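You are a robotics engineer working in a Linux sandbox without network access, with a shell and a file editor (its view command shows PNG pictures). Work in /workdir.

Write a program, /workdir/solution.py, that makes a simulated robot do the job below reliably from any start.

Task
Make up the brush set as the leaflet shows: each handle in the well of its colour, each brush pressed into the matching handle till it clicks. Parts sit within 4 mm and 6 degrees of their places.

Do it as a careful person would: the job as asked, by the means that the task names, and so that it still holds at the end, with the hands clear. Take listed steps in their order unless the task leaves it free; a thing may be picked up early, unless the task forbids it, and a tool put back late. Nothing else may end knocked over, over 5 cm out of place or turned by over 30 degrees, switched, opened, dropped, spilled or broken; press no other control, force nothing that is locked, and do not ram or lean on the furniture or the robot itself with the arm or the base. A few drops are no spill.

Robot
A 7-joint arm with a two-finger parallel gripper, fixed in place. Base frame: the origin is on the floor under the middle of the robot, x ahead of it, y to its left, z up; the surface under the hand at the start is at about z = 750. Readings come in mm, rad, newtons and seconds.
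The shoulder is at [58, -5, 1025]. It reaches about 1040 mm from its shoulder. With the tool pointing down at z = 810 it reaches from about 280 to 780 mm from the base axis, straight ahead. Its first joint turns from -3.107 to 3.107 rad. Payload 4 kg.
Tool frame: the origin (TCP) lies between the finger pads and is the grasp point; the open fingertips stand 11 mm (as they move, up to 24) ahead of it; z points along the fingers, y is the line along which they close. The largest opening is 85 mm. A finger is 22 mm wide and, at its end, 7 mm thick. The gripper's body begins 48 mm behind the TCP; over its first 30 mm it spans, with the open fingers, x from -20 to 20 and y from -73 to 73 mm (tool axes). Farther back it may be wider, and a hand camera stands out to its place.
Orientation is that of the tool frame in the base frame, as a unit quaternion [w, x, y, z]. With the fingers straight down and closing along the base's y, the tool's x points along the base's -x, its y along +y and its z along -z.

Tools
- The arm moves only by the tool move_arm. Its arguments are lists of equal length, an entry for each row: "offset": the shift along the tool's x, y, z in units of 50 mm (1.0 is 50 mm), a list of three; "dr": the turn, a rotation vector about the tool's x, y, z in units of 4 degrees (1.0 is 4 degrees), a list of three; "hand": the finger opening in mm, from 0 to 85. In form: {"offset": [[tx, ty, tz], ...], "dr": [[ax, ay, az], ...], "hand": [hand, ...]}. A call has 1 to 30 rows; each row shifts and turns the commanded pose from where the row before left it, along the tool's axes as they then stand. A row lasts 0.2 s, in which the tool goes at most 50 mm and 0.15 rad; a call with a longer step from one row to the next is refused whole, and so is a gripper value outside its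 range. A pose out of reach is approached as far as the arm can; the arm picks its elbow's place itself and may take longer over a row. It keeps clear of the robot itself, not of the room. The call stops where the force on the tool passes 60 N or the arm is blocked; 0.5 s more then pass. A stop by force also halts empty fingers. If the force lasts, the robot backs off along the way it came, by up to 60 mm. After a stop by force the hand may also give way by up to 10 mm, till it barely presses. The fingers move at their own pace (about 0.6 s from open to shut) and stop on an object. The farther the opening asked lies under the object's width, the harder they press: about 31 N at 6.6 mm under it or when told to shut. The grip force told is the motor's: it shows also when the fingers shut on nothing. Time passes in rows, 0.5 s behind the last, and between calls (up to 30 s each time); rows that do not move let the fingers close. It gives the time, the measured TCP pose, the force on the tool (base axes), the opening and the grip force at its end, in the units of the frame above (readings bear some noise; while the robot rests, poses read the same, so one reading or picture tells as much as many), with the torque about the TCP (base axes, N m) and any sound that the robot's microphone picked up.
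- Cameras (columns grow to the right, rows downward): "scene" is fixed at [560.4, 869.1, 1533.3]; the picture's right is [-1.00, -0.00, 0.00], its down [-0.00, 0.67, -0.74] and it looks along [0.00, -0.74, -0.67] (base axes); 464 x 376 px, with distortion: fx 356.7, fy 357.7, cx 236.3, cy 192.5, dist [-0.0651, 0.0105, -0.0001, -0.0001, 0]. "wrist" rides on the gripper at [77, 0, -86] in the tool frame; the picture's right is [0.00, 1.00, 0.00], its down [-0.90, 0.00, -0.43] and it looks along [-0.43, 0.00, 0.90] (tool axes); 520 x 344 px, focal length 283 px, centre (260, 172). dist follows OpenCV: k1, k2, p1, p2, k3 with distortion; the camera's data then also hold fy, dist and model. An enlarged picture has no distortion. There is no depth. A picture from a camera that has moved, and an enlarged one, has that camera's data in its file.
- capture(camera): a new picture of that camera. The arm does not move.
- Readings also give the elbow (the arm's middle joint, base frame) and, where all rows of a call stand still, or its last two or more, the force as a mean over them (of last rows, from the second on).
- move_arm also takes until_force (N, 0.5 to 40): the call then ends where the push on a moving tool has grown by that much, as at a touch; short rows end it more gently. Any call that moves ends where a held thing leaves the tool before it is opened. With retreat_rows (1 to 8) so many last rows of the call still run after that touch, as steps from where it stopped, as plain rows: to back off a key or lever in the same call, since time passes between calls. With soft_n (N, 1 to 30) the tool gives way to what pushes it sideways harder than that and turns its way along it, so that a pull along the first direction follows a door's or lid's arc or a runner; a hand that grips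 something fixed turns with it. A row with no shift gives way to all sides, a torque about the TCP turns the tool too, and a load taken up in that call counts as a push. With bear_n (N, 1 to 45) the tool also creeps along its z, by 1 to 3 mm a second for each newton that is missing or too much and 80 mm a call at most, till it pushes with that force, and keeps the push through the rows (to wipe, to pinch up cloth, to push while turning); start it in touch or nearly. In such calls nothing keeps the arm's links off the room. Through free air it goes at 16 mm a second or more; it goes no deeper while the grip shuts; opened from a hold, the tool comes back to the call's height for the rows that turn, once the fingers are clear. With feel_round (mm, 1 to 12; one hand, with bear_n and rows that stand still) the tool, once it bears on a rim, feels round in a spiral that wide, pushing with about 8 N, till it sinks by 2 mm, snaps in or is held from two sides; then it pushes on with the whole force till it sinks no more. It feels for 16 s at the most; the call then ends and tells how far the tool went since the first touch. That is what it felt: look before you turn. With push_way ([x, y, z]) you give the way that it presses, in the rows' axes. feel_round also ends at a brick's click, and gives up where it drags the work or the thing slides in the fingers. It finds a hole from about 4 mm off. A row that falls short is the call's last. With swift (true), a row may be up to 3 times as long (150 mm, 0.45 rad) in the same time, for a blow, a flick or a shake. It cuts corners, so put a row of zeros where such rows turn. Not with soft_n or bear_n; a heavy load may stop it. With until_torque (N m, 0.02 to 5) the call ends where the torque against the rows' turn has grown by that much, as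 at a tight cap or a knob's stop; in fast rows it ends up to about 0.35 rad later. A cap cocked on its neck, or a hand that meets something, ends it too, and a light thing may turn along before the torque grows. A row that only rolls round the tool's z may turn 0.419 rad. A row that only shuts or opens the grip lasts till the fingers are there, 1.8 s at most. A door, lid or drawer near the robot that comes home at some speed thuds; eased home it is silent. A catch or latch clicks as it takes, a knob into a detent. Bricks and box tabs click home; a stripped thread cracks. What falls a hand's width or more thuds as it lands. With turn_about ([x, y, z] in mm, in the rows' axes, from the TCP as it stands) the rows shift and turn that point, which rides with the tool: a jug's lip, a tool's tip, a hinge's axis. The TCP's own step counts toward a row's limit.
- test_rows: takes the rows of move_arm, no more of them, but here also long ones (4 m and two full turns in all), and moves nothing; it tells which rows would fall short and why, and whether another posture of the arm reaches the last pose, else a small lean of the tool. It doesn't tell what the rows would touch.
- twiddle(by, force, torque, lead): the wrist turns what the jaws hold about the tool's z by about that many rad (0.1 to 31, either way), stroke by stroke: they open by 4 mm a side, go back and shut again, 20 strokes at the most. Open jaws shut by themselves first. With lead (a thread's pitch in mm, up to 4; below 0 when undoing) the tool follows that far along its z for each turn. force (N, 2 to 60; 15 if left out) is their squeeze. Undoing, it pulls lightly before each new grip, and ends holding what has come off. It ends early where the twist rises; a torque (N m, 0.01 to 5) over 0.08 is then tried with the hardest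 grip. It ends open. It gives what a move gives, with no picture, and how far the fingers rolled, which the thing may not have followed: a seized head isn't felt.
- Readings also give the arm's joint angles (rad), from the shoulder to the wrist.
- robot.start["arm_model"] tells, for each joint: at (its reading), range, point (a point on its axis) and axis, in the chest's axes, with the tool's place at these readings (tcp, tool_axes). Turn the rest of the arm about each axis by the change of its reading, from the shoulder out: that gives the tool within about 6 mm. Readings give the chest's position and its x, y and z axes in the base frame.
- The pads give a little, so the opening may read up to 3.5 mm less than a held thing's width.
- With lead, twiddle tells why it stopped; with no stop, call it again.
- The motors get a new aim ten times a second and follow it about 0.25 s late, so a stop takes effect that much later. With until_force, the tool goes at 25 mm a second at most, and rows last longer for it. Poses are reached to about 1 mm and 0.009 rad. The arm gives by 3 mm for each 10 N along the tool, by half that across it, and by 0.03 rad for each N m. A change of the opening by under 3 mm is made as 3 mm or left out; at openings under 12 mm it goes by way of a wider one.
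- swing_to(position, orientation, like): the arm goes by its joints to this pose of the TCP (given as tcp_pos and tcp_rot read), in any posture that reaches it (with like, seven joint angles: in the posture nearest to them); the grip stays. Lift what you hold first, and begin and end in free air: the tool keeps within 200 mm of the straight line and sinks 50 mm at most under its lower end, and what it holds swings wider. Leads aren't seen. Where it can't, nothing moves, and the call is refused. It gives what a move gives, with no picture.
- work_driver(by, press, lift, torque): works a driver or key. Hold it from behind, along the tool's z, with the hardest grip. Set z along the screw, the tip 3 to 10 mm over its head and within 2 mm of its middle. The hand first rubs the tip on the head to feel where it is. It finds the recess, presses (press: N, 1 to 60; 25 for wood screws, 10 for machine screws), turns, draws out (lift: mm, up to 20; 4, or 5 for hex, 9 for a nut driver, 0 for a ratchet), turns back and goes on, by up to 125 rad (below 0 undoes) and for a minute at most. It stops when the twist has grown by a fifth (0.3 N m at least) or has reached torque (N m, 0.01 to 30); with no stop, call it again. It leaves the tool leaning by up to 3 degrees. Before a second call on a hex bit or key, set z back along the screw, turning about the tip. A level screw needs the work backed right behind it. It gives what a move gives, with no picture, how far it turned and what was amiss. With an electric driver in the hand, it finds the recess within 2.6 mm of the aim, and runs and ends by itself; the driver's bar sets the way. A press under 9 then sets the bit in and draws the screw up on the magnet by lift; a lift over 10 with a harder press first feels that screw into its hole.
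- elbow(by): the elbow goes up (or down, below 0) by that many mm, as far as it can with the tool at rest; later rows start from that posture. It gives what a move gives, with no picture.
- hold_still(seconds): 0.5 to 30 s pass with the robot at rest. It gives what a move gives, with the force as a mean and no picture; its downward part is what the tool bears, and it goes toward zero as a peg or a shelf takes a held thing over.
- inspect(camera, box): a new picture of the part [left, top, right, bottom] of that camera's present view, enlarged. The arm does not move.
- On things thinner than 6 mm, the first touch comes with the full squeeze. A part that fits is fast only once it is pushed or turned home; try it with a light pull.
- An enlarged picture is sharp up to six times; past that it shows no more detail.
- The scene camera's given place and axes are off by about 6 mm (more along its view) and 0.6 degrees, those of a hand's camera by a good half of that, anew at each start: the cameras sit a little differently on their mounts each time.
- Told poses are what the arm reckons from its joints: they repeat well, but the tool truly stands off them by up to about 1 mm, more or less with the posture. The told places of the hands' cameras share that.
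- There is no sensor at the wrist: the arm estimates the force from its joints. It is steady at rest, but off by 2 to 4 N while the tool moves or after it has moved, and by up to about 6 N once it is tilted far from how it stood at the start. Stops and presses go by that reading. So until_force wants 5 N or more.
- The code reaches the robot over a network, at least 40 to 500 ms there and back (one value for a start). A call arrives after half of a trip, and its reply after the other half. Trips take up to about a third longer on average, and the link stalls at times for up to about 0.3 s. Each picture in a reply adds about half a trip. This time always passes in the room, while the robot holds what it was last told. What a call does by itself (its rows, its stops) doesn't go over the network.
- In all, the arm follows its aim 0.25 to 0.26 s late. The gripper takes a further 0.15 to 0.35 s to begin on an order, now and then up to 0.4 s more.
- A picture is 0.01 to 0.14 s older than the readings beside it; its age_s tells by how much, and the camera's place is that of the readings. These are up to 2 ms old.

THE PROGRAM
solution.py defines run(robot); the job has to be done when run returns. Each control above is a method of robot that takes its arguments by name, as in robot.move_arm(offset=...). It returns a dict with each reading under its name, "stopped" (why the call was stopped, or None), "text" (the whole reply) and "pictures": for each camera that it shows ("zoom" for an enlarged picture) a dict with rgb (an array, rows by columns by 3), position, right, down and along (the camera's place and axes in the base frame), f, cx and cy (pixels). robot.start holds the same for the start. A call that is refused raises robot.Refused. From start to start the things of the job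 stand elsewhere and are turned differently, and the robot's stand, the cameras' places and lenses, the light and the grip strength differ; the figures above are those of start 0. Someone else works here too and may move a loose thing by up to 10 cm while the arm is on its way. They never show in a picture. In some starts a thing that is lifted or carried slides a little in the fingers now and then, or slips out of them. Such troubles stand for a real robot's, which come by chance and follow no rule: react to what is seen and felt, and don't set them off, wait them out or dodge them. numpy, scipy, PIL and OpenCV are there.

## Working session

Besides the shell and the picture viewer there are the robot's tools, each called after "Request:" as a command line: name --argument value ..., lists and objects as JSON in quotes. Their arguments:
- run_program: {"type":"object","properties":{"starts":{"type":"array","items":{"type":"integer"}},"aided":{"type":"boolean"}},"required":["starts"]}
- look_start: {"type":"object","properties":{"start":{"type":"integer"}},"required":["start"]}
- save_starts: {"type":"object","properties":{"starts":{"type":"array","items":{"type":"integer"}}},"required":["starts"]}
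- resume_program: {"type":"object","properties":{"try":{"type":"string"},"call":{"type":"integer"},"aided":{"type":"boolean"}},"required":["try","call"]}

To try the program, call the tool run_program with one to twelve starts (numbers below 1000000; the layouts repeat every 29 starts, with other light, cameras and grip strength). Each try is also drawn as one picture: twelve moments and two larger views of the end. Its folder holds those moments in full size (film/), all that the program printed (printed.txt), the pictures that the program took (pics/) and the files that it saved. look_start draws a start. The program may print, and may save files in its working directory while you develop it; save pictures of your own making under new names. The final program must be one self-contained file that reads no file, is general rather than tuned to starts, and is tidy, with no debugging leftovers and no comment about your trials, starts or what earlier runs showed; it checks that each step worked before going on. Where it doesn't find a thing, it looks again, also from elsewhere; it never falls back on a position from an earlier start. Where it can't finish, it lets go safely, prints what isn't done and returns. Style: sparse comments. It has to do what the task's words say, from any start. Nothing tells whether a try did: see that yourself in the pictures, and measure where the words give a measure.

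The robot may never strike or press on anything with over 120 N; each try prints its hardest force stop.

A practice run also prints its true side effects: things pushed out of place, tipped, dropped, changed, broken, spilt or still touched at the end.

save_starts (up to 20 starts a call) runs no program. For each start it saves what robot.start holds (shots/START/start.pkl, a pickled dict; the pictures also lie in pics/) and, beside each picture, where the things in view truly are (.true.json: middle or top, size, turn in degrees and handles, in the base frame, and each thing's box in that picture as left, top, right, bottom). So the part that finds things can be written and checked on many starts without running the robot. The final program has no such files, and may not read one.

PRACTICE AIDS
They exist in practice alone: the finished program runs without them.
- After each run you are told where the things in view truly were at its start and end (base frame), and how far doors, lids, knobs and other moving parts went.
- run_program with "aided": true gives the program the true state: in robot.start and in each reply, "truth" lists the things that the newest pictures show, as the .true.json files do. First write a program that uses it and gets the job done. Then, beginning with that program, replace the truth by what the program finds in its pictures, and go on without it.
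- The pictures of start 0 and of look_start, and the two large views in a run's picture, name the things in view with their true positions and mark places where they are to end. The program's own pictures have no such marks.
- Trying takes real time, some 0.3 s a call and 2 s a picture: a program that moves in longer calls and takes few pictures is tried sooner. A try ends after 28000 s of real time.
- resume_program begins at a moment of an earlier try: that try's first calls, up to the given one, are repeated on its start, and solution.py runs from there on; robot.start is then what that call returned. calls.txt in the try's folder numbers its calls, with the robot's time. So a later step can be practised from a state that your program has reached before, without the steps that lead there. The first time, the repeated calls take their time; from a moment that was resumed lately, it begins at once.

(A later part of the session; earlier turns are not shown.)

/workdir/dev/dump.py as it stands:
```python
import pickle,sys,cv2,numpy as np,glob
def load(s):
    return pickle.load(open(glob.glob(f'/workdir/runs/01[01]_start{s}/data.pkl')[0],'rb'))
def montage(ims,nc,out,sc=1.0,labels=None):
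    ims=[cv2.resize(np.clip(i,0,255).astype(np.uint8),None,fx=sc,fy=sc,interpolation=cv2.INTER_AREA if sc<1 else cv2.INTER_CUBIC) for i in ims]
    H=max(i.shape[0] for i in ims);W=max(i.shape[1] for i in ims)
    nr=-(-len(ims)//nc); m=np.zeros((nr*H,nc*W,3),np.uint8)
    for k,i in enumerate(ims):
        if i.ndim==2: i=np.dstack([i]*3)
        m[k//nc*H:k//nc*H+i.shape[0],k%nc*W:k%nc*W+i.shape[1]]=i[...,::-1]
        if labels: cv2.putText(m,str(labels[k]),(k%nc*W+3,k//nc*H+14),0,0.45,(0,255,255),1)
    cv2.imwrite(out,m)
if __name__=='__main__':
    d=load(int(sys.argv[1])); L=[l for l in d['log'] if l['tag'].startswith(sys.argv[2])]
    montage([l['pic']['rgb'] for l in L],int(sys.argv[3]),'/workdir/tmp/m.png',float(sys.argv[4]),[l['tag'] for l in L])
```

```bash
cd /workdir && cat src/30_view.py src/40_find.py
```

```text
class View:
    """A picture with its camera. The mount's error (shift, then turn, in camera axes) is taken out."""

    def __init__(self, picture, mount=np.zeros(6), gain=np.ones(3)):
        raw = picture["rgb"].astype(np.float32)
        self.rgb = np.where(raw > 250, raw, np.minimum(raw * gain, 255)).astype(np.float32)
        self.told = Pose(np.array(picture["position"], float), Rotation.from_matrix(
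            np.column_stack([picture["right"], picture["down"], picture["along"]])).as_matrix())
        self.focal = vec(picture["f"], picture.get("fy", picture["f"]))
        self.centre = vec(picture["cx"], picture["cy"])
        self.dist = picture.get("dist", (0.0, 0.0))
        self.size = vec(*self.rgb.shape[1::-1])
        self.remount(mount)
        hue, saturation, value = cv2.split(cv2.cvtColor(cv2.GaussianBlur(self.rgb, (0, 0), 0.6), cv2.COLOR_RGB2HSV))
        self.tint = np.full(hue.shape, PLAIN, np.uint8)
        self.boxes = []
        strength = saturation * (0.8 + value / 730) - 2 / (value + 1)
        for colour, (hues, least) in enumerate(TINTS):
            mask = (strength > np.interp((hue + 16) % 360 - 16, hues, least, 2, 2)).astype(np.uint8)
            mask = cv2.morphologyEx(mask, cv2.MORPH_CLOSE, np.ones((3, 3))) * (self.tint == PLAIN)
            self.tint[cv2.morphologyEx(mask, cv2.MORPH_OPEN, np.ones((3, 3))) > 0] = colour

    def remount(self, mount):
        self.camera = Pose(self.told.out(mount[:3]), self.told.rot @ turn(mount[3:]))

    def project(self, points):
        local = self.camera.into(points)
        flat = local[..., :2] / np.maximum(local[..., 2:], 1.0)
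        if self.dist[0]:
            square = np.minimum((flat ** 2).sum(-1, keepdims=True), 2.0)
            flat = flat * (1 + self.dist[0] * square + self.dist[1] * square ** 2)
        return self.centre + self.focal * flat

    def scale(self, point):
        """Pixels for each mm at that point."""
        return self.focal[0] / max(self.camera.into(point)[2], 1.0)

    def inside(self, uv, margin=1.0):
        return ((uv > margin) & (uv < self.size - margin)).all(-1)

    def hide(self, points):
        """Marks a convex thing's pixels as telling nothing about the parts."""
        if self.camera.into(points)[..., 2].min() > 3:
            hull = cv2.convexHull(self.project(points).reshape(-1, 2).astype(np.int32))
            cv2.fillConvexPoly(self.tint, hull, HIDDEN)

    def sees(self, points):
        free = self.camera.into(points)[..., 2] > 20
        for box in self.boxes:
            free &= ~box.hides(self.camera.pos, points)
        return free

    def tints(self, uv):
        col, row = np.moveaxis(np.clip(uv, 0, self.size - 1).astype(int), -1, 0)
        return np.where(self.inside(uv, 0), self.tint[row, col], HIDDEN)

    def sample(self, uv, image=None):
        grid = (uv - 0.5).astype(np.float32)
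        grid = grid if grid.ndim == 3 else grid[None]
        values = cv2.remap(self.rgb if image is None else image, grid, None, cv2.INTER_LINEAR)
        return values if uv.ndim == 3 else values[0]

    def strips(self, uv, normals, reach, image=None):
        """The picture along short lines through the points, from inside to outside."""
        steps = np.arange(-np.ceil(reach), np.ceil(reach) + 0.1, 0.5)
        return steps, self.sample(uv[:, None] + normals[:, None] * steps[:, None], image)


def peaks(steps, response):
    """Place and height of each row's maximum, finer than the steps."""
    index = np.clip(response.argmax(1), 1, len(steps) - 2)
    before, top, after = (response[np.arange(len(index)), index + k] for k in (-1, 0, 1))
    fine = np.clip((before - after) / np.minimum(2 * (before - 2 * top + after), -1e-9), -1, 1)
    return steps[index] + fine * (steps[1] - steps[0]), top


def slope(values, sigma=2.0):
    return ndimage.gaussian_filter1d(values, sigma, axis=1, order=1, mode="nearest")


def stand_pattern(cell):
    x, y = np.meshgrid(np.arange(-33, 33.1, cell), np.arange(-141, 141.1, cell), indexing="ij")
    pattern = np.ones(x.shape + (3,), np.float32)
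    for colour, paint in enumerate(PAINT):
        pattern[(abs(x - LABEL_X) < LABEL_HALF[0]) & (abs(y - well_y(colour)) < LABEL_HALF[1])] = paint
        pattern[np.hypot(x - WELL_X, y - well_y(colour)) < WELL_R] = 0.25
    return cv2.GaussianBlur(pattern, (0, 0), 2.0 / cell)


def match_stand(view, centre, yaws, radius, cell):
    """Best match of the stand's top near the centre: score and kit frame."""
    pattern = stand_pattern(cell)
    xs, ys = (np.arange(-(radius // cell) - n // 2, radius // cell + n // 2 + 1) * cell for n in pattern.shape[:2])
    grid = np.stack(np.meshgrid(xs, ys, [STAND_TOP], indexing="ij"), -1)[:, :, 0]
    best = (-1.0, None)
    for yaw in yaws:
        frame = Pose(centre, turn(UP * yaw))
        flat = view.sample(view.project(frame.out(grid)))
        ripple = 3.0 * (np.indices(flat.shape).sum(0) % 2).astype(np.float32)
        _, score, _, (col, row) = cv2.minMaxLoc(cv2.matchTemplate(flat + ripple, pattern, cv2.TM_CCOEFF_NORMED))
        if score > best[0]:
            middle = vec(xs[row + pattern.shape[0] // 2], ys[col + pattern.shape[1] // 2], 0)
            best = (score, Pose(frame.out(middle), frame.rot))
    return best


def find_stand(view):
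    score, kit = match_stand(view, vec(0, 0, TABLE_Z), np.radians(np.arange(0, 360, 5)), 1000, 5.5)
    return match_stand(view, kit.pos, kit.yaw + np.radians(np.arange(-5, 5.1, 1)), 20, 1.5)


def stand_marks(wells=range(6), labels=range(6)):
    """Points on the edges of wells and labels with their outward directions, in the kit frame."""
    angles = np.arange(32) * np.pi / 16
    ring = np.column_stack([np.cos(angles), np.sin(angles), 0 * angles])
    points = [vec(WELL_X, well_y(c), STAND_TOP) + WELL_R * ring for c in wells]
    normals = [ring] * len(points)
    for colour in labels:
        for axis, spread in ((0, np.linspace(-10, 10, 7)), (1, np.linspace(-4, 4, 5))):
            for side in (-1, 1):
                normal = side * np.eye(3)[axis]
                middle = vec(LABEL_X, well_y(colour), STAND_TOP) + normal * LABEL_HALF[axis]
                points.append(middle + spread[:, None] * np.eye(3)[1 - axis])
                normals.append(np.tile(normal, (len(spread), 1)))
    return np.vstack(points), np.vstack(normals)


def image_normals(view, points, outward, tangents):
    uv = view.project(points)
    along = unit(view.project(points + 0.2 * tangents) - uv)
    normals = along[:, ::-1] * [1, -1]
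    return uv, normals * np.sign(((view.project(points + 0.2 * outward) - uv) * normals).sum(1))[:, None]


def mark_edges(view, kit, marks, reach):
    """Where the marks' edges show: kit points, their picture places and picture normals."""
    points, outward = kit.out(marks[0]), marks[1] @ kit.rot.T
    uv, normals = image_normals(view, points, outward, np.cross(outward, UP))
    pixels = max(3.0, reach * view.scale(kit.out(STAND_TOP * UP)))
    steps, strip = view.strips(uv, normals, pixels)
    offset, strength = peaks(steps, slope(strip.min(2)))
    good = view.inside(uv, pixels + 1) & (abs(offset) < pixels - 1)
    if good.any():
        good &= strength > max(2.0, 0.3 * np.percentile(strength[good], 75))
    return marks[0][good], (uv + normals * offset[:, None])[good], normals[good]


def calibrate(views, kit):
    """Fits the hand camera's mount and the kit frame to views of the stand."""
    marks = stand_marks()
    sigma = vec(4, 4, 6, 0.008, 0.008, 0.008, 50, 50, 3, 0.2)

    def frame(values):
        return Pose(vec(kit.pos[0], kit.pos[1], TABLE_Z) + values[6:9], turn(UP * (kit.yaw + values[9])))

    def errors(values):
        for view, _ in found:
            view.remount(values[:6])
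        return np.concatenate([((view.project(frame(values).out(points)) - uv) * normals).sum(1)
                               for view, (points, uv, normals) in found] + [3 * values / sigma])

    matches = [(view, match_stand(view, kit.pos, [kit.yaw], 25, 1.0)) for view in views]
    found = [(view, mark_edges(view, near, marks, 3.5)) for view, (score, near) in matches if score > 0.45]
    if len(found) < 3:
        raise Trouble("the stand shows in too few pictures")
    values = np.zeros(10)
    for _ in range(3):
        values = least_squares(errors, values, loss="soft_l1", f_scale=0.5, x_scale=sigma).x
        found = [(view, mark_edges(view, frame(values), marks, 3.0)) for view, _ in found]
    if np.median(abs(errors(values))) > 1.5:
        raise Trouble("the pictures of the stand don't agree")
    return values[:6], frame(values)


def refit_stand(views, kit, colour, parts):
    """The kit frame as it shows from here, by the marks near that colour's well that no part covers."""
    near = range(max(colour - 2, 0), min(colour + 3, 6))
    points, normals = stand_marks(near, near)
    eye, shift = views[0].camera.pos, np.zeros(3)
    rays = unit(kit.out(points) - eye)
    free = np.ones(len(points), bool)
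    for part in parts:
        spine = part.at(np.arange(0, part.length + 1, 5)) - eye
        free &= np.linalg.norm(np.cross(rays[:, None], spine), axis=2).min(1) > part.radius + 3

    def errors(values):
        return np.concatenate([((view.project(kit.out(marks) + values) - uv) * across_edge).sum(1)
                               / (0.5 + 0.15 * view.scale(kit.out(points[0])))
                               for view, (marks, uv, across_edge) in found] + [2 * values])

    for reach in (3.0, 1.5) if free.any() else ():
        found = [(view, mark_edges(view, kit.moved(shift), (points[free], normals[free]), reach)) for view in views]
        shift = least_squares(errors, shift, loss="cauchy", f_scale=1.0).x
    return kit.moved(shift)


def white_balance(views, kit):
    """Gains that give the board its own colour."""
    board = kit.out(np.mgrid[-180:-60:5, -170:170:5, 12:13].reshape(3, -1).T)
    pixels = np.vstack([view.sample(view.project(board)) for view in views])
    pixels = pixels[(pixels.max(1) < 245) & (pixels.min(1) > 45)]
    return np.clip(BOARD_PAINT / np.median(pixels / pixels[:, 1:2], 0), 0.85, 1.15) if len(pixels) > 200 else np.ones(3)


def find_carton(views, kit, cell=2.0):
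    """The carton beside the board, by the four edges of its top; None if none shows."""
    plane = np.moveaxis(np.mgrid[-600:200:cell, -800:800:cell, CARTON_SIZE[2]:CARTON_SIZE[2] + 1], 0, -1)[:, :, 0]
    rises, count = np.zeros((2, *plane.shape[:2])), 1.0
    for view in views:
        uv = view.project(kit.out(plane))
        seen = ndimage.binary_erosion((view.tints(uv) != HIDDEN) & view.sees(kit.out(plane)), iterations=2)
        rises += seen * np.clip(np.gradient(np.log(view.sample(uv)[..., 0] + 10)), -0.12, 0.12)
        count = count + seen
    rows, cols = (int(size / cell) for size in CARTON_SIZE[:2])
    ends, sides = np.cumsum(rises[0] / count, 1), np.cumsum(rises[1] / count, 0)
    ends, sides = ends[:, cols:] - ends[:, :-cols], sides[rows:] - sides[:-rows]
    edges = np.stack([ends[:-rows], -ends[rows:], sides[:, :-cols], -sides[:, cols:]])
    score = np.sort(edges, 0)[1:3].sum(0) + 0.3 * edges.max(0)
    corner = plane[np.unravel_index(score.argmax(), score.shape)] * [1, 1, 0]
    return Box(kit, corner, corner + CARTON_SIZE) if score.max() > 4 else None


def mask_fingers(view, tool, opening):
    for finger in finger_sections(opening):
        rims = tool.out(corners(finger))
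        for index in range(len(rims) - 2):
            view.hide(rims[index:index + 2])


def outline(view, part, spacing=1.5):
    """Points of the part's contour with their picture normals and the piece that each is on."""
    points, normals, pieces, hulls = [], [], [], []
    for index, rings in enumerate(part.pieces):
        cloud = part.rings(rings)
        uv = view.project(cloud).astype(np.float32)
        if view.camera.into(cloud)[:, 2].min() < 20 or not view.inside(uv, -3000).all():
            return np.zeros((0, 3)), np.zeros((0, 2)), np.zeros(0, int)
        order = cv2.convexHull(uv, returnPoints=False)[:, 0]
        order = np.append(order, order[0])
        sides = np.diff(uv[order], axis=0)
        along = np.append(0, np.cumsum(np.linalg.norm(sides, axis=1)))
        stops = np.arange(0, along[-1], max(2.0, spacing * view.scale(cloud[0]) * (1 if index == 0 else 0.5)))
        points.append(np.column_stack([np.interp(stops, along, cloud[order, k]) for k in range(3)]))
        outward = unit(sides[:, ::-1] * [1, -1])
        normals.append(outward[np.searchsorted(along, stops, "right") - 1])
        pieces.append(np.full(len(stops), index))
        hulls.append((outward, (outward * uv[order[1:]]).sum(1)))
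    points, normals, pieces = np.vstack(points), np.vstack(normals), np.concatenate(pieces)
    uv, free = view.project(points), view.sees(points)
    for index, (outward, limit) in enumerate(hulls):
        free &= (pieces == index) | ((uv @ outward.T - limit).max(1) > 1.0 * view.scale(part.middle))
    return points[free], normals[free], pieces[free]


def part_edges(view, part, reach):
    """Contour points, where their edges show in the picture, the normals there, and weights."""
    points, normals, pieces = outline(view, part)
    uv, scale = view.project(points), view.scale(part.middle)
    seen = view.inside(uv, 3)
    points, normals, pieces, uv = points[seen], normals[seen], pieces[seen], uv[seen]
    if not len(points):
        return points, uv, normals, np.zeros(0)
    pixels = reach * scale + 2.5
    steps, colours = view.strips(uv, normals, pixels)
    tints = view.tints(uv[:, None] + normals[:, None] * steps[:, None])
    soft = (pieces == 0) & part.brush
    own = (tints == part.colour).astype(np.float32)
    response = np.where(soft[:, None], -slope(own, 2 + 1.5 * scale) * (2 + 1.5 * scale), -slope(own, 3) * 3) * 2.5
    if reach <= 1.0:
        change = np.linalg.norm(slope(np.sqrt(colours), 2), axis=2)
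        response = np.where(soft[:, None], response, change * (ndimage.maximum_filter1d(response, 9) + 0.3) * 4)
    offset, strength = peaks(steps, response * np.exp(-0.5 * (steps / pixels) ** 2))
    beyond = view.tints(uv + normals * (offset[:, None] + 2.5))
    good = (strength > 0.35) & (abs(offset) < pixels - 1) & ((beyond == PLAIN) | (beyond == part.colour))
    weights = np.where(soft, 0.4, 1.0) / (0.15 * scale + 0.5)
    return points[good], (uv + normals * offset[:, None])[good], normals[good], weights[good]


def fit_part(part, views, reaches=(6, 3, 1.5, 1), prior=None, doubt=(20.0, 20.0, 0.5)):
    """Fits the part's contour to the views. The prior's doubt: across and along its axis in mm, and in rad."""
    prior = prior or part
    frame = np.vstack([across(prior.axis), prior.axis])
    sigma = vec(doubt[0], doubt[0], doubt[1], doubt[2], doubt[2])
    pivot = prior.at(np.mean(prior.body))

    def motion(values):
        rot = turn(values[3:] @ frame[:2])
        return Pose(pivot + values[:3] @ frame - rot @ pivot, rot)

    def errors(values):
        pose = motion(values)
        return np.concatenate([((view.project(pose.out(points)) - uv) * normals).sum(1) * weights
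                               for view, points, uv, normals, weights in found])

    values = np.append(frame @ (part.at(np.mean(part.body)) - pivot), frame[:2] @ np.cross(prior.axis, part.axis))
    for reach in reaches:
        pose = motion(values)
        edges = [(view, *part_edges(view, prior.out(pose), reach)) for view in views]
        found = [(view, pose.into(points), *rest) for view, points, *rest in edges]
        for _ in range(3):
            now = errors(values)
            slopes = np.column_stack([errors(values + step) - now for step in np.eye(5) * 1e-4]) * 1e4
            trust = 0.1 / (1 + (now / (1.5 * reach)) ** 2)
            values = values - np.linalg.solve((slopes.T * trust) @ slopes + np.diag(sigma ** -2),
                                              (slopes.T * trust) @ now + values / sigma ** 2)
    return prior.out(motion(values))


def fit_resting(part, views, reaches):
    """As fit_part, but a handle that stands does so upright and on what is under it."""
    part = fit_part(part, views, reaches)
    if part.brush or abs(part.axis[2]) < 0.96:
        return part
    floor = max(box.top_at(part.middle) for box in views[0].boxes)
    lift = floor + HANDLE_LENGTH / 2 - part.middle[2]
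    if lift < -20 or lift > 20 and floor > TABLE_Z + BOARD_TOP + 5:
        return part
    axis = UP * np.sign(part.axis[2])
    upright = replace(part, foot=part.middle + lift * UP - axis * HANDLE_LENGTH / 2, axis=axis)
    return fit_part(upright, views, reaches, doubt=(20.0, 0.1, 0.003))


def agreement(part, views):
    """From 0 to 1: how well the contour has the part's colour inside and none outside. None if it doesn't show."""
    hits, counts, whole = np.zeros(3), np.zeros(3), np.ones(3)
    for view in views:
        points, normals, pieces = outline(view, part)
        uv, scale = view.project(points), view.scale(part.middle)
        depth = np.where((pieces == 0) & part.brush, 3.0, 1.5)[:, None] * scale + 0.5
        inner, deep, outer = (view.tints(uv + normals * depth * k) for k in (-1, -1.8, 1))
        inner = np.where(deep == part.colour, deep, inner)
        known = ((inner == PLAIN) | (inner == part.colour)) & (outer != HIDDEN)
        hits += np.bincount(pieces, known & (inner == part.colour) & (outer != part.colour), 3)
        counts += np.bincount(pieces, np.where(known, 1, 0.15 * (inner < PLAIN)), 3)
        whole = np.maximum(whole, np.bincount(pieces, minlength=3) * known.any())
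    if counts[0] < max(0.4 * whole[0], 10):
        return None
    return hits / (counts + 0.1 * whole) @ (vec(0.75, 0.25, 0) if part.brush else vec(1, 0, 0))


def right_way_round(handle, views):
    """The grooves are on the socket's half; without a clear sight of them, the upper end is the socket."""
    places, angles = np.arange(13, 57, 0.25), np.radians(np.arange(-60, 61, 10))[:, None, None]
    ripple = np.zeros(2)
    for view in views:
        side = unit(np.cross(handle.axis, view.camera.pos - handle.middle))
        skin = handle.at(places) + HANDLE_R * (np.cos(angles) * np.cross(side, handle.axis) + np.sin(angles) * side)
        uv = view.project(skin)
        if np.linalg.norm(uv[6, -1] - uv[6, 0]) > 60:
            shade = np.log(view.sample(uv).sum(-1) + 30)
            change = np.clip(np.diff(shade, axis=1), -0.03, 0.03) * (view.tints(uv) == handle.colour)[:, 1:]
            wave = change * np.exp(2j * np.pi * places[1:] / GROOVE_PITCH)
            ripple += [abs(half.sum(1)).mean() for half in (wave[:, :80], wave[:, -80:])]
    turned = ripple[0] > ripple[1] if ripple.max() > 1.2 * ripple.min() + 0.1 else handle.axis[2] < -0.2
    return replace(handle, foot=handle.at(HANDLE_LENGTH), axis=-handle.axis) if turned else handle


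def colour_clouds(views, cells, colours):
    """For each colour, the lumps of cells that show in that colour in nearly all views."""
    points = cells.reshape(-1, 3).astype(np.float32)
    votes = np.zeros((8, len(points)), np.uint8)
    for view in views:
        tints = view.tints(view.project(points))
        shown = np.flatnonzero(tints != HIDDEN)
        shown = shown[view.sees(points[shown])]
        votes[tints[shown], shown] += 1
    for colour in colours:
        solid = (votes[colour] >= 2) & (votes[colour] >= 2.5 * votes[PLAIN])
        lumps, count = ndimage.label(solid.reshape(cells.shape[:3]), np.ones((3, 3, 3)))
        weights = np.where(solid, votes[colour].astype(float) ** 2, 0)
        sizes = np.bincount(lumps.ravel(), weights, count + 1)
        for lump in np.argsort(-sizes)[:5]:
            inside = lumps.ravel() == lump
            if lump and inside.sum() > 12:
                yield colour, points[inside].astype(float), weights[inside]


def first_guess(model, cloud, weights, views, scatter):
    """Searches for the resting pose, with the body's middle in the cloud, that covers most of the part's colour."""
    random = np.random.default_rng(0)
    low, high = model.body
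    ring = 0.6 * model.radius * np.array([[1, 0], [0, 1], [-1, 0], [0, -1]])
    probes = [(place, *offset, 1) for place in np.linspace(low + 4, high - 4, 4) for offset in ring]
    probes += [(np.mean(COLLAR, 0)[0], 0, 0, 5)] if model.brush else []
    probes = np.array(probes) - [(low + high) / 2, 0, 0, 0]
    value = np.zeros(8)
    value[[model.colour, PLAIN]] = 1, -1
    centres = cloud[random.choice(len(cloud), 3000, p=weights / weights.sum())]
    axes = 0.1 * UP + scatter * random.normal(size=(3000, 3))
    for spread in (3.0, 2.0, 1.0, 0.0):
        axes = unit(axes)
        side = unit(np.cross(axes, [0.1, 0.2, 1.0]))
        points = centres[:, None] + probes[:, :3] @ np.stack([axes, side, np.cross(axes, side)], 1)
        score = sum(value[view.tints(view.project(points))] for view in views) @ probes[:, 3]
        feet = centres - axes * (low + high) / 2
        lowest = np.minimum(feet[:, 2], feet[:, 2] + axes[:, 2] * model.length) - TABLE_Z
        resting = (lowest > -4) & (lowest < 85) & (axes[:, 2] > -0.6)
        best = np.argsort(-np.where(resting, score, -1e6))[:60].repeat(12)
        centres = centres[best] + spread * random.normal(size=(len(best), 3))
        axes = axes[best] + 0.03 * spread * random.normal(size=(len(best), 3))
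    return replace(model, foot=feet[best[0]], axis=axes[0])


def find_parts(views, cells, wanted):
    """The wanted handles and brushes that show among the cells, by key."""
    candidates = []
    for colour, cloud, weights in colour_clouds(views, cells, {colour for _, colour in wanted}):
        centre = np.average(cloud, 0, weights)
        if any(score > 0.8 and part.colour == colour and part.distance(centre) < 15 for score, part in candidates):
            continue
        near = [view for view in views if view.sees(centre + 10 * UP) and view.inside(view.project(centre), -20)]
        for brush in (False, True) if near else ():
            for scatter in (0.003, vec(2, 2, 0.2), 1.0):
                guess = first_guess(Part(brush, colour, centre, UP), cloud, weights, near, scatter)
                part = fit_resting(guess, near, (6, 3, 2))
                candidates.append((agreement(part, near) or 0.0, part))
    found = {}
    for score, part in sorted(candidates, key=lambda entry: -entry[0]):
        taken = any(other.distance(part.at(np.mean(part.body))) < 14 for other in found.values())
        if score > 0.45 and part.key not in found and not taken:
            found[part.key] = part if part.brush else right_way_round(part, [])
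    return {key: part for key, part in found.items() if key in wanted}
```

```bash
cd /workdir && cat src/50_plan.py
```

```text
class Terrain:
    """Height maps in the kit frame of all that the hand has to keep clear of, one for each margin."""

    MARGINS = (1.5, 3.0, 5.0, 8.0, 12.0)
    ORIGIN, SHAPE = vec(-720, -760), (900, 1520)

    def __init__(self, kit, boxes, parts):
        self.kit = kit
        blocks = [(kit.into(box.lid), 0.0) for box in boxes + [Box(kit, *BACKDROP)]]
        blocks += [(kit.into(part.rings(slab, 16)), 0.6) for part in parts for slab in part.slabs]
        self.maps = [self.draw(blocks, margin) for margin in self.MARGINS]

    def draw(self, blocks, margin):
        heights = np.zeros(self.SHAPE, np.float32)
        tops = [points[:, 2].max() + rise * margin for points, rise in blocks]
        for index in np.argsort(tops):
            hull = cv2.convexHull((blocks[index][0][:, :2] - self.ORIGIN)[:, ::-1].round().astype(np.int32))
            cv2.fillConvexPoly(heights, hull, tops[index])
            cv2.polylines(heights, [hull], True, tops[index], int(2 * margin))
        return heights

    def gaps(self, points, level=-1):
        """The height of each point over what is under it."""
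        local = self.kit.into(points)
        row, col = (np.clip(local[..., k] - self.ORIGIN[k] + 0.5, 0, self.SHAPE[k] - 1).astype(int) for k in (0, 1))
        return local[..., 2] - self.maps[level][row, col]

    def margins(self, places, rots, skin):
        """For each pose of the hand, the widest margin that it keeps; 0 for none."""
        kept, alive = np.zeros(len(places)), np.arange(len(places))
        points = places[:, None] + skin @ rots.transpose(0, 2, 1)
        for level, margin in enumerate(self.MARGINS):
            alive = alive[self.gaps(points[alive], level).min(1, initial=99) > 1.5]
            kept[alive] = margin
        return kept


@dataclass
class Plan:
    merit: float
    held: Part
    pose: Pose
    opening: float
    target: Part


def seat(kit, brush, colour):
    """The part as it is to end."""
    height = WELL_FLOOR + (HANDLE_LENGTH - PLUG_LENGTH if brush else 0)
    return Part(brush, colour, kit.out([WELL_X, well_y(colour), height]), UP)


def grip_merit(held):
    """How well the pads have a part that lies so in the tool frame; None if not at all."""
    x, _, z = held.at(np.arange(held.length)).T
    if ((z < held.radius * abs(held.axis[0]) - 40) & (abs(x) < 24 + held.radius)).any():
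        return None
    x, _, z = held.at(np.arange(*held.body)).T
    tip = finger_tip(2 * held.radius)
    inset = np.min([11 - abs(x), tip - z, z - tip + 37], 0)
    chord = (inset > 1).sum()
    return min(chord, 26) / 8 + min(inset.max(), 8) / 3 if inset.max() >= 4 and chord >= 9 else None


def holds(part, angles, best_angle):
    """Ways to have the part in the hand, best first. At angles from 0 to 90 its foot is on the camera's side."""
    places = (100, 90, 80, 70) if part.brush else (57, 50, 43, 35, 24, 13)
    ways = []
    for angle, place, depth in product(angles, places, (5, 11, 16, 19, 22, 25)):
        axis = vec(-np.sin(np.radians(angle)), 0, -np.cos(np.radians(angle)))
        held = replace(part, foot=depth * UP - place * axis, axis=axis)
        merit = grip_merit(held)
        if merit:
            ways.append((merit - abs(abs(angle) - best_angle) / 20 - abs(place - places[0]) / 60, held))
    return sorted(ways, key=lambda way: -way[0])


def stances(held, part, opening, terrain, arm, like=None):
    """Poses of the hand that have the held part where the part is, with their merits, best first."""
    side = unit(vec(0, 1, 0) - held.axis[1] * held.axis)
    own = np.array([np.cross(side, held.axis), side, held.axis])
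    rolls = np.radians(np.arange(0, 360, 10))
    sides = np.column_stack([np.cos(rolls), np.sin(rolls)]) @ across(part.axis)
    rots = np.stack([np.cross(sides, part.axis), sides, 0 * sides + part.axis], -1) @ own
    places = part.foot - rots @ held.foot
    slack = np.minimum(arm.slack(places, rots), arm.slack(places + 90 * UP, rots))
    usable = (slack > 10) & (slack < 475) & (rots[:, 2, 2] < -0.33) & (abs(rots[:, 2, 1]) < 0.6)
    places, rots, slack = places[usable], rots[usable], slack[usable]
    margins = terrain.margins(places, rots, hand_skin(opening, 2 * part.radius))
    merits = np.interp(margins, terrain.MARGINS, (-6, -3, -1.3, -0.4, 0)) - 2 * abs(rots[:, 2, 1])
    merits -= np.interp(slack, (10, 40, 90, 400, 475), (2.5, 0.5, 0, 0, 2.5))
    if like is not None:
        merits -= 0.1 * np.linalg.norm(rots - like, axis=(1, 2))
    return [(merits[i], Pose(places[i], rots[i])) for i in np.argsort(-merits) if margins[i]]


def release_opening(part):
    return 2 * part.radius + 10


def plans(part, ways, targets, terrain, arm):
    """Plans to take the part to one of the targets, best first."""
    found = []
    for merit, held in ways:
        if found and merit < max(plan.merit for plan in found) - 0.2:
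            break
        picks = [(worth - penalty, pose, 2 * part.radius + extra) for extra, penalty in ((16, 0), (9, 1.5))
                 for worth, pose in stances(held, part, 2 * part.radius + extra, terrain, arm, arm.aim.rot)]
        for target in targets if picks else ():
            places = stances(held, target, release_opening(part), terrain, arm)
            if places:
                found += [Plan(merit + places[0][0] + worth, held, pose, opening, target) for worth, pose, opening in picks]
                break
    return sorted(found, key=lambda plan: -plan.merit)


def parking_spots(part, upright, terrain, arm):
    """The part at free, flat spots near the robot, lying with its foot away from it or upright; roomiest first."""
    spots = []
    room = np.mgrid[-50:51:6, -50:51:6, 0:1].reshape(3, -1).T
    for x, y in product(range(-400, -80, 20), range(-300, 301, 20)):
        middle = terrain.kit.out([x, y, 0])
        outward = (middle - arm.shoulder) * [1, 1, 0]
        axis = UP if upright else -unit(outward)
        ground = middle + np.outer([-0.5, 0, 0.5], axis * [1, 1, 0]) * part.length
        gaps = terrain.gaps(ground[:, None] + room, 0)
        uneven = abs(gaps - gaps[1, len(room) // 2]) > 1
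        clear = np.min(np.broadcast_to(np.linalg.norm(room, axis=1), uneven.shape)[uneven], initial=70)
        floor = middle - gaps[1, len(room) // 2] * UP
        if floor[2] < TABLE_Z + BOARD_TOP + 5 and clear > part.radius + 10:
            foot = floor if upright else floor + part.radius * UP - axis * part.length / 2
            spots.append((clear - abs(np.linalg.norm(outward) - 520) / 8, replace(part, foot=foot, axis=axis)))
    return [spot for _, spot in sorted(spots, key=lambda entry: -entry[0])[:12:3]]
```

```bash
cd /workdir && cat src/60_job.py; cat dev/dbg.py dev/env.py
```

```text
class Job:
    ORDER = [(brush, colour) for brush in (False, True) for colour in range(6)]
    TRIES = 6

    def __init__(self, robot):
        self.robot = robot
        self.arm = Arm(robot)
        camera = View(robot.start["pictures"]["wrist"]).camera
        self.eye = Pose(self.arm.pose.into(camera.pos), self.arm.pose.rot.T @ camera.rot)
        self.mount, self.gain = np.zeros(6), np.ones(3)
        self.kit, self.boxes = None, []
        self.parts, self.seated, self.held = {}, set(), None
        self.tries = Counter()

    # Looking

    def view(self, picture):
        view = View(picture, self.mount, self.gain)
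        view.boxes = self.boxes
        mask_fingers(view, self.arm.pose, self.arm.opening)
        if self.boxes:
            view.hide(self.kit.out([[LABEL_X + x, y, STAND_TOP] for x in (-12, 12) for y in (-134, 134)]))
        dbg_picture(self, picture)
        return view

    def look(self):
        return self.view(self.robot.capture(camera="wrist")["pictures"]["wrist"])

    def zoom(self, wide, points, margin=10.0):
        """An enlarged picture of the points and what is round them."""
        uv = np.clip(wide.project(points), 0, wide.size)
        extent = (np.ptp(uv, axis=0) + 2 * margin * wide.scale(points.mean(0))) / wide.size
        half = np.clip(extent.max(), 1 / 6, 1) * wide.size / 2
        middle = np.clip((uv.min(0) + uv.max(0)) / 2, half, wide.size - half)
        box = np.round([*(middle - half), *(middle + half)]).astype(int).tolist()
        return self.view(self.robot.inspect(camera="wrist", box=box)["pictures"]["zoom"])

    def facing(self, target, rot, distance):
        """The pose from which the camera has the target a little above its picture's middle."""
        ray = rot @ self.eye.rot @ unit(vec(0, -0.12, 1))
        return Pose(target - distance * ray - rot @ self.eye.pos, rot)

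    def overhead(self, x, y, yaw=0.0):
        """A pose high over that place of the kit, leaning outward as far as the reach asks."""
        place = self.kit.out([x, y, 240])
        bearing = heading(place - self.arm.shoulder)
        rots = [aimed(bearing, lean) @ turn(UP * (bearing - self.kit.yaw - yaw + 0.15)) for lean in np.arange(0, 0.7, 0.08)]
        return Pose(place, next((rot for rot in rots if self.arm.slack(place, rot) > 30), rots[-1]))

    def views_from(self, poses):
        views = []
        for pose in poses:
            if self.travel(pose):
                views.append(self.look())
        return views

    def find_kit(self):
        for _ in range(3):
            score, self.kit = find_stand(View(self.robot.capture(camera="scene")["pictures"]["scene"]))
            if score > 0.6:
                break
            self.arm.shift(60 * UP - 100 * unit(self.arm.aim.pos * [1, 1, 0]))
        else:
            raise Trouble("the stand is nowhere in sight")
        self.go_home()
        rots = [aimed(self.kit.yaw, np.radians(lean)) @ turn(UP * np.radians(yaw))
                for lean, yaw in ((35, 170), (25, 105), (25, 50), (32, 8), (8, 8))]
        views = self.views_from(self.facing(self.kit.out(STAND_TOP * UP), rot, 280) for rot in rots)
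        self.mount, self.kit = calibrate(views, self.kit)
        self.gain = white_balance(views, self.kit)
        self.boxes = [Box(self.kit, *box) for box in (BOARD, *RACKS, STAND)]
        dbg("kit", self.kit.pos.round(1), self.mount.round(3), self.gain.round(2))

    def survey(self):
        """Finds all loose parts; for those that don't show, it looks again from other sides."""
        self.parts = {key: self.parts[key] for key in self.seated}
        wanted = [key for key in self.ORDER if key not in self.seated]
        cells = self.kit.out(np.moveaxis(np.mgrid[-520:115:5, -560:480:5, 4:135:5], 0, -1))
        views, found = [], {}
        for stations in SURVEYS:
            views += self.views_from(self.overhead(*station) for station in stations)
            if len(self.boxes) == 4 and (carton := find_carton(views, self.kit)):
                self.boxes.append(carton)
            for view, part in product(views, self.parts.values()):
                view.hide(part.rings([(0, part.radius), (part.length, part.radius)], grow=3))
            found = find_parts(views, cells, wanted)
            if len(found) == len(wanted):
                break
        self.parts.update(found)
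        dbg("survey", len(views), [(p.name, self.kit.into(p.foot).round().tolist(), p.axis.round(1).tolist()) for p in found.values()])

    # Moving

    def terrain(self, without=None):
        parts = [part for key, part in self.parts.items() if key != without]
        return Terrain(self.kit, self.boxes, parts)

    def skin(self):
        hand = hand_skin(round(self.arm.opening), round(max(self.arm.hand, self.arm.opening)))
        return np.vstack([hand, self.held.skin]) if self.held else hand

    def route(self, goal, winding, terrain):
        """Straight up, over all that is in the way, and straight down to the goal."""
        poses = [self.arm.aim] + between(self.arm.aim, goal, winding, 40.0, arc=True)
        skin = self.skin()
        heights = np.array([pose.pos[2] + max(0, 12 - terrain.gaps(pose.out(skin)).min()) for pose in poses])
        heights = ndimage.maximum_filter1d(heights, 3)
        heights = np.minimum(np.maximum.accumulate(heights), np.maximum.accumulate(heights[::-1])[::-1])
        over = [pose.at_height(height) for pose, height in zip(poses, heights)]
        stops = [self.arm.aim, over[0], *over, over[-1], goal]
        return [pose for start, end in zip(stops, stops[1:]) for pose in between(start, end, step=45.0)]

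    def travel(self, goal, then=()):
        """Goes to the goal, if the arm can, and could go on from there through the further poses."""
        terrain = self.terrain()
        for winding in self.arm.windings(goal):
            path = self.route(goal, winding, terrain)
            if self.arm.can_follow(path + list(then)):
                if not self.arm.follow(path):
                    raise Trouble("stopped on the way: " + self.arm.stopped)
                return True
        dbg("no way", goal.pos.round(), self.arm.slack(goal.pos, goal.rot))
        return False

    def go_home(self):
        """High over the near side of the board, in a posture that has room to all sides."""
        bearing = heading(self.kit.out([-100, 0, 0]) - self.arm.shoulder)
        home = Pose(self.arm.shoulder + turn(UP * bearing) @ vec(400, 0, 55), aimed(bearing - 1, 0))
        if self.arm.aim.pos[2] < home.pos[2] - 60:
            self.travel(home) or self.travel(Pose(home.pos, self.arm.aim.rot)) or self.arm.shift(120 * UP)
        self.arm.swing(home, [float(bearing), 0.2, 0.0, 1.5, 0.0, 1.4, np.pi - 1])

    def reach_any(self, options):
        """Goes to the first goal that the arm can get to, if need be by way of the home posture; gives its index."""
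        for attempt in range(2):
            for index, (goal, *then) in enumerate(options):
                if self.travel(goal, then):
                    return index
            if options and not attempt:
                self.go_home()
        raise Trouble("no way to get there")

    def above(self, pose, least):
        """The pose raised until the hand is clear of everything, and at least so far."""
        gap = self.terrain().gaps(pose.out(self.skin())).min()
        return pose.moved(UP * max(least, 12 - gap))

    # Taking

    def sight_room(self, held):
        """How far under its foot the camera still sees, up to the height at which the hand hovers."""
        rays = self.eye.into(held.at(-np.arange(HOVER + 1)))
        return (rays[:, 1] / rays[:, 2] > -0.53).sum() - 1

    def direct_plans(self, part):
        ways = [way for way in holds(part, range(10, 71, 10), 30) if self.sight_room(way[1]) >= 10]
        return plans(part, ways, [seat(self.kit, *part.key)], self.terrain(part.key), self.arm)

    def parking_plans(self, part):
        terrain = self.terrain(part.key)
        upright = not part.brush and part.axis[2] > 0.95
        angles = (15, 30, 45) if upright else [sign * angle for angle in range(45, 136, 15) for sign in (1, -1)]
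        ways = holds(part, angles, 30 if upright else 90)
        return plans(part, ways, parking_spots(part, upright, terrain, self.arm), terrain, self.arm)

    def examine(self, part, options):
        """Measures the part from beside and from above one of the poses that would take it."""
        self.arm.grip(85.0)
        routes = []
        for plan in options[:8]:
            over = self.above(plan.pose, 70)
            sides = [self.above(over.moved(side * plan.pose.rot[:, 1]), 0) for side in (-70, 70)]
            side = max(sides, key=lambda pose: min(self.arm.slack(pose.pos, pose.rot), 30) - pose.pos[2] / 3
                       - np.linalg.norm(pose.pos - self.arm.aim.pos) / 20)
            routes.append((side, over, plan.pose))
        over = routes[self.reach_any(routes)][1]
        wides = [self.look()]
        zooms = [self.zoom(wides[0], part.skin)]
        self.travel(over)
        wides.append(self.look())
        zooms.append(self.zoom(wides[1], part.skin))
        part = fit_resting(fit_part(part, wides, (12, 8, 4)), zooms, (4, 2, 1, 1))
        score = agreement(part, zooms)
        dbg("examine", part.name, score, part.gap(self.parts[part.key]), dbg_truth(self, part))
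        if (score or 0) < 0.5:
            raise Trouble(f"the {part.name} is not where it was")
        self.parts[part.key] = part if part.brush else right_way_round(part, zooms)
        for key, other in self.parts.items():
            score = agreement(other, wides)
            if key not in self.seated and score is not None and score < 0.15:
                raise Trouble(f"the {other.name} has moved")

    def take(self, key, planner):
        """Picks the part up by the planner's best plan; gives the plan, or None if there is none."""
        options = planner(self.parts[key])
        for _ in range(3):
            if not options:
                return None
            self.examine(self.parts[key], options)
            options = planner(self.parts[key])
            near = [plan for plan in options if np.linalg.norm(plan.pose.rot - self.arm.aim.rot) < 0.6
                    and plan.merit > options[0].merit - 1.5]
            options = near or options
            if near:
                break
        if not options:
            return None
        part = self.parts[key]
        self.arm.grip(options[0].opening)
        options = [plan for plan in options if plan.opening == self.arm.hand][:8]
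        plan = options[self.reach_any([(self.above(plan.pose, 25), plan.pose) for plan in options])]
        dbg("plan", part.name, round(plan.merit, 1), plan.held.foot.round(), plan.held.axis.round(2), plan.opening)
        self.arm.home_in(plan.pose.at_height(self.arm.aim.pos[2]))
        self.arm.shift(UP * (plan.pose.pos[2] - self.arm.pose.pos[2]), 5.0, until_force=8)
        if self.arm.pose.pos[2] > plan.pose.pos[2] + 3:
            raise Trouble(f"the hand met something beside the {part.name}")
        self.arm.grip(0.0)
        if not -5 < self.arm.opening - 2 * part.radius < 3:
            raise Trouble(f"the fingers missed the {part.name}")
        held = part.into(self.arm.pose)
        axis = unit(held.axis * [1, 0, 1])
        self.held = replace(held, foot=held.middle * [1, 0, 1] - axis * held.length / 2, axis=axis)
        del self.parts[key]
        if not self.arm.shift(20 * UP, 5.0, until_force=15):
            raise Trouble(f"the {part.name} did not come away")
        return plan

    # Putting down

    def measure_held(self, wide):
        """Measures the part in the fingers anew; it may have slid or swung. Gives the close view of its foot."""
        part = self.held.out(self.arm.pose)
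        whole = self.zoom(wide, part.skin)
        close = self.zoom(wide, part.rings([(-self.sight_room(self.held), 10), (26, 10)]), 7)
        fitted = fit_part(part, [whole, close], (4, 2, 1, 1), doubt=(1.0, 1.5, 0.02))
        score = agreement(fitted, [whole, close]) or 0
        if score < 0.7 or fitted.gap(part) > 3:
            for slide, swing in product((-16, -8, 0, 8, 16), (-0.3, -0.15, 0, 0.15, 0.3)):
                rot = turn(vec(0, swing, 0))
                guess = self.held.out(Pose(10 * UP - rot @ (10 * UP + slide * self.held.axis), rot)).out(self.arm.pose)
                guess = fit_part(guess, [whole], (6, 3, 1.5), doubt=(3.0, 8.0, 0.1))
                guess = fit_part(guess, [whole, close], (2, 1, 1), doubt=(3.0, 8.0, 0.1))
                rival = (agreement(guess, [whole, close]) or 0) - 0.05 - guess.gap(part) / 400
                if rival > score:
                    fitted, score = guess, rival
        dbg("held", round(score, 2), (fitted.into(self.arm.pose).foot - self.held.foot).round(1), (fitted.into(self.arm.pose).axis - self.held.axis).round(3), dbg_truth(self, fitted))
        if score < 0.3:
            raise Trouble(f"the {part.name} does not show in the hand")
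        self.held = fitted.into(self.arm.pose)
        return close

    def measure_mouth(self, wide, close):
        """The middle of the opening that the held part is to enter."""
        brush, colour = self.held.key
        others = [*self.parts.values(), self.held.out(self.arm.pose)]
        kit = refit_stand([wide, close], self.kit, colour, others)
        if not brush:
            dbg("well", (kit.pos - self.kit.pos).round(1))
            return seat(kit, False, colour).at(STAND_TOP - WELL_FLOOR)
        known = self.parts[False, colour]
        handle = replace(known, foot=known.foot + kit.pos - self.kit.pos)
        handle = fit_part(handle, [close], (3, 1.5, 1, 1), doubt=(1.0, 0.3, 0.02))
        dbg("socket", (kit.pos - self.kit.pos).round(1), (handle.at(70) - known.at(70)).round(1), agreement(handle, [close]), dbg_truth(self, handle))
        if (agreement(handle, [wide]) or 1) < 0.1:
            self.seated.discard(handle.key)
            raise Trouble(f"the {handle.name} is not in its well")
        return handle.at(HANDLE_LENGTH)

    def lined_up(self, point):
        """The pose, as near as can be to the present one, that has the held part upright with its foot at the point."""
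        rot = turn(np.cross(self.arm.aim.rot @ self.held.axis, UP)) @ self.arm.aim.rot
        return Pose(point - rot @ self.held.foot, rot)

    def carry(self, target, lift):
        """Takes the held part to so far above the target."""
        terrain = self.terrain()
        options = stances(self.held, target, release_opening(target), terrain, self.arm, self.arm.aim.rot)[:8]
        self.reach_any([(pose.moved(lift * UP), pose) for _, pose in options])

    def foot_height(self):
        return self.arm.pose.out(self.held.foot)[2]

    def insert(self):
        target = seat(self.kit, *self.held.key)
        depth = PLUG_LENGTH if target.brush else STAND_TOP - WELL_FLOOR
        planned = None
        for nudge in NUDGES:
            for _ in range(3):
                if planned is None or self.held.gap(planned) > 5:
                    planned = self.held
                    self.carry(target, depth + max(self.sight_room(planned), 8))
                wide = self.look()
                close = self.measure_held(wide)
                if self.held.gap(planned) <= 5:
                    break
            mouth = self.measure_mouth(wide, close)
            hover = self.arm.aim
            ahead = unit(hover.rot[:, 2] * [1, 1, 0])
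            mouth = mouth + nudge[0] * ahead + nudge[1] * np.cross(UP, ahead)
            self.arm.line(self.lined_up(mouth + 6 * UP), 8.0)
            self.arm.home_in(Pose(mouth + 5 * UP - self.arm.pose.rot @ self.held.foot, self.arm.aim.rot))
            dbg("aligned", (self.arm.pose.out(self.held.foot) - mouth).round(1), (self.arm.pose.rot @ self.held.axis).round(3))
            self.arm.shift(UP * (mouth[2] - depth - 0.5 - self.foot_height()), 3.0, until_force=7)
            dbg("pushed", round(mouth[2] - self.foot_height(), 1), self.arm.force, self.arm.stopped)
            self.expect_held()
            if mouth[2] - self.foot_height() > 0.55 * depth and (not target.brush or self.press(mouth[2] - depth)):
                return
            self.arm.line(self.arm.aim.at_height(hover.pos[2]), 8.0)
        raise Trouble(f"the {target.name} would not go in")

    def press(self, home):
        """Presses the brush on, harder each time, until it clicks."""
        start = self.arm.force[2]
        for force in (14, 12, 10):
            if not self.arm.clicked and self.arm.force[2] - start < 32:
                self.arm.shift(-16 * UP, 2.0, until_force=force)
                dbg("press", round(home - self.foot_height(), 1), self.arm.force, self.arm.clicked, round(self.arm.pose.pos[2] - self.arm.aim.pos[2], 1))
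                self.expect_held()
        return self.arm.clicked

    def expect_held(self):
        if self.arm.opening < 2 * self.held.radius - 5:
            raise Trouble(f"the {self.held.name} slipped out")

    def let_go(self, part):
        """Opens the fingers round the part that now rests as given, and rises clear of it."""
        self.arm.line(self.arm.aim.at_height(max(self.arm.aim.pos[2], self.arm.pose.pos[2])))
        self.arm.grip(release_opening(part))
        self.parts[part.key], self.held = part, None
        self.arm.line(self.above(self.arm.aim, 25), 10.0)

    def confirm(self, key):
        """Looks whether the part stands in its place."""
        wanted = seat(self.kit, *key)
        wide = self.look()
        views = [self.zoom(wide, wanted.skin)]
        part = fit_part(wanted, views, (6, 3, 1.5, 1), doubt=(0.7, 2.0, 0.05))
        score = agreement(part, views)
        dbg("confirm", wanted.name, score, (part.foot - wanted.foot).round(1), part.axis.round(3), dbg_truth(self, part))
        if score is not None and (score < 0.35 or abs(part.foot[2] - wanted.foot[2]) > 5):
            raise Trouble(f"the {wanted.name} is not in its place")
        self.seated.add(key)

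    def set_down(self, spot):
        self.carry(spot, 20)
        self.measure_held(self.look())
        self.carry(spot, 10)
        self.arm.shift(-12 * UP, 2.0, until_force=6)
        self.let_go(spot)

    # The job

    def advance(self, key):
        """Brings the part to its place, or else lays it or a neighbour where it can be taken better."""
        if key not in self.parts:
            raise Trouble("a part is not in sight")
        if plan := self.take(key, self.direct_plans):
            self.arm.clicked = False
            self.insert()
            self.let_go(plan.target)
            return self.confirm(key)
        loose = [part for part in self.parts.values() if part.key not in self.seated]
        for part in sorted(loose, key=lambda part: np.linalg.norm(part.middle - self.parts[key].middle))[:4]:
            if plan := self.take(part.key, self.parking_plans):
                return self.set_down(plan.target)
        raise Trouble(f"no way to take the {self.parts[key].name}")

    def free_hand(self):
        """Sets down what is held, or opens where it is, and rises."""
        if self.held and self.arm.opening > 2 * self.held.radius - 5:
            upright = not self.held.brush and self.held.axis[2] < -0.6
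            for spot in parking_spots(self.held, upright, self.terrain(), self.arm):
                try:
                    self.carry(spot, 10)
                except Trouble:
                    continue
                self.arm.shift(-25 * UP, 2.0, until_force=6)
                break
        self.held = None
        self.arm.grip(min(85.0, self.arm.opening + 12))
        self.arm.line(self.above(self.arm.aim, 40), 15.0)
        self.arm.grip(85.0)

    def next_key(self):
        return next((key for key in self.ORDER if key not in self.seated and self.tries[key] < self.TRIES
                     and (not key[0] or (False, key[1]) in self.seated)), None)

    def work(self):
        self.find_kit()
        surveyed = False
        while key := self.next_key():
            self.tries[key] += 1
            try:
                if not surveyed:
                    self.survey()
                surveyed = True
                self.advance(key)
            except Trouble as trouble:
                print("Looking again:", trouble)
                dbg("TROUBLE", trouble)
                surveyed = False
                self.free_hand()
        self.go_home()


def run(robot):
    job = Job(robot)
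    try:
        job.work()
    except (Trouble, robot.Refused) as trouble:
        print("Giving up:", trouble)
    dbg_end(job)
    undone = [Part(*key, UP, UP).name for key in job.ORDER if key not in job.seated]
    print("Not in place: " + ", ".join(undone) if undone else "The brush set is made up.")
import pickle as _pk, os as _os, time as _time
_LOG=[]; _STATE={'truth':{}, 't':0}
def dbg(*a):
    with open('log.txt','a') as f: print('%6.1f'%_STATE['t'],*[round(x,2) if isinstance(x,float) else x for x in a],file=f)
    _LOG.append(dict(note=a[0]))
def dbg_reply(arm,reply):
    _STATE['t']=reply['t']
    if reply['stopped'] or 'heard' in reply['text'] or 'short' in reply['text']:
        dbg('  reply',reply['stopped'],[l for l in reply['text'].split('\n') if 'heard' in l or 'short' in l][:2],arm.pose.pos.round(),arm.force)
def dbg_picture(job,picture):
    _LOG.append(dict(pic={k:(cv2.imencode('.png',v)[1] if k=='rgb' else v) for k,v in picture.items()},tcp=job.arm.pose.pos,rot=job.arm.pose.rot,opening=job.arm.opening,t=_STATE['t'],truth=dict(_STATE['truth']),
        held=job.held and (job.held.key,job.held.foot,job.held.axis),parts={k:(p.foot,p.axis) for k,p in job.parts.items()}))
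def dbg_truth(job,part):
    t=_STATE['truth'].get(COLOURS[part.colour]+(' tube brush' if part.brush else ' brush handle'))
    return '' if t is None else 'err %s tilt %.0f/%d'%((part.middle-t['centre']).round(1),np.degrees(np.arccos(np.clip(part.axis[2],-1,1))),t['tilt'])
def dbg_end(job):
    _pk.dump(dict(log=_LOG,mount=job.mount,gain=job.gain,kit=job.kit and (job.kit.pos,job.kit.rot)),open('data.pkl','wb'))
class _Spy:
    def __init__(s,r): s.r=r
    def __getattr__(s,n):
        f=getattr(s.r,n)
        if n not in('capture','inspect'): return f
        def g(**k):
            o=f(**k)
            if n=='capture': _STATE['truth']={}
            _STATE['truth'].update({t['name']:t for t in o.get('truth',[])}); return o
        return g
_run=run
def run(robot):
    t=_time.process_time()
    try: _run(_Spy(robot))
    finally: dbg('cpu',_time.process_time()-t)
import sys,glob,pickle,time
sys.path.insert(0,'/workdir/dev')
for _f in sorted(glob.glob('/workdir/src/[0-9]*.py')): exec(compile(open(_f).read(),_f,'exec'))
from dump import load,montage
def dbg(*a): pass
dbg_reply=dbg_picture=dbg_truth=dbg
SETS=(16,13,14,19,28,20,6,7,26,12,2,21)
def gain_of(d):
    if 'gain' not in d:
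        kit=Pose(*d['kit']); d['gain']=white_balance([View(l['pic'],d['mount']) for l in d['log'] if l['tag']=='cal'],kit)
    return d['gain']
def mkview(d,l):
    v=View(l['pic'],d['mount'],gain_of(d)); mask_fingers(v,Pose(l['tcp'],l['rot']),l['opening']); return v
def views_of(d,tag): return [mkview(d,l) for l in d['log'] if l['tag'].startswith(tag)]
PAL=np.array([[255,0,0],[255,128,0],[255,255,0],[0,255,0],[0,80,255],[200,0,255],[40,40,40],[110,110,110]])
def hide_labels(v,kit):
    v.hide(kit.out([[LABEL_X+a*13,b*135,STAND_TOP] for a in(-1,1) for b in(-1,1)]))
def draw(v,parts,mask=False,k=1):
    im=(PAL[v.tint] if mask else v.rgb).astype(np.uint8).copy()
    if k>1: im=cv2.resize(im,None,fx=k,fy=k,interpolation=cv2.INTER_NEAREST if mask else cv2.INTER_CUBIC)
    for p in parts:
        for u in v.project(outline(v,p)[0])*k: 
            if 0<=u[0]<im.shape[1] and 0<=u[1]<im.shape[0]: im[int(u[1]),int(u[0])]=255 if mask else (0,255,255)
    return im
def crop(v,im,c,r,k=1):
    u=(v.project(c)*k).astype(int); im=np.pad(im,((r,r),(r,r),(0,0))); return im[u[1]:u[1]+2*r,u[0]:u[0]+2*r]
def scene_boxes(kit): return [Box(kit,*b) for b in (BOARD,*RACKS,STAND,((-230,390,0),(-10,630,110)))]
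def prep(d,tag):
    kit=Pose(*d['kit']); V=views_of(d,tag)
    for v in V: hide_labels(v,kit); v.boxes=scene_boxes(kit)
    return V
def found(s): return {k:Part(k[0],k[1],*v) for k,v in pickle.load(open('/workdir/tmp/found.pkl','rb'))[s].items()}
def tname(p): return COLOURS[p.colour]+(' tube brush' if p.brush else ' brush handle')
```

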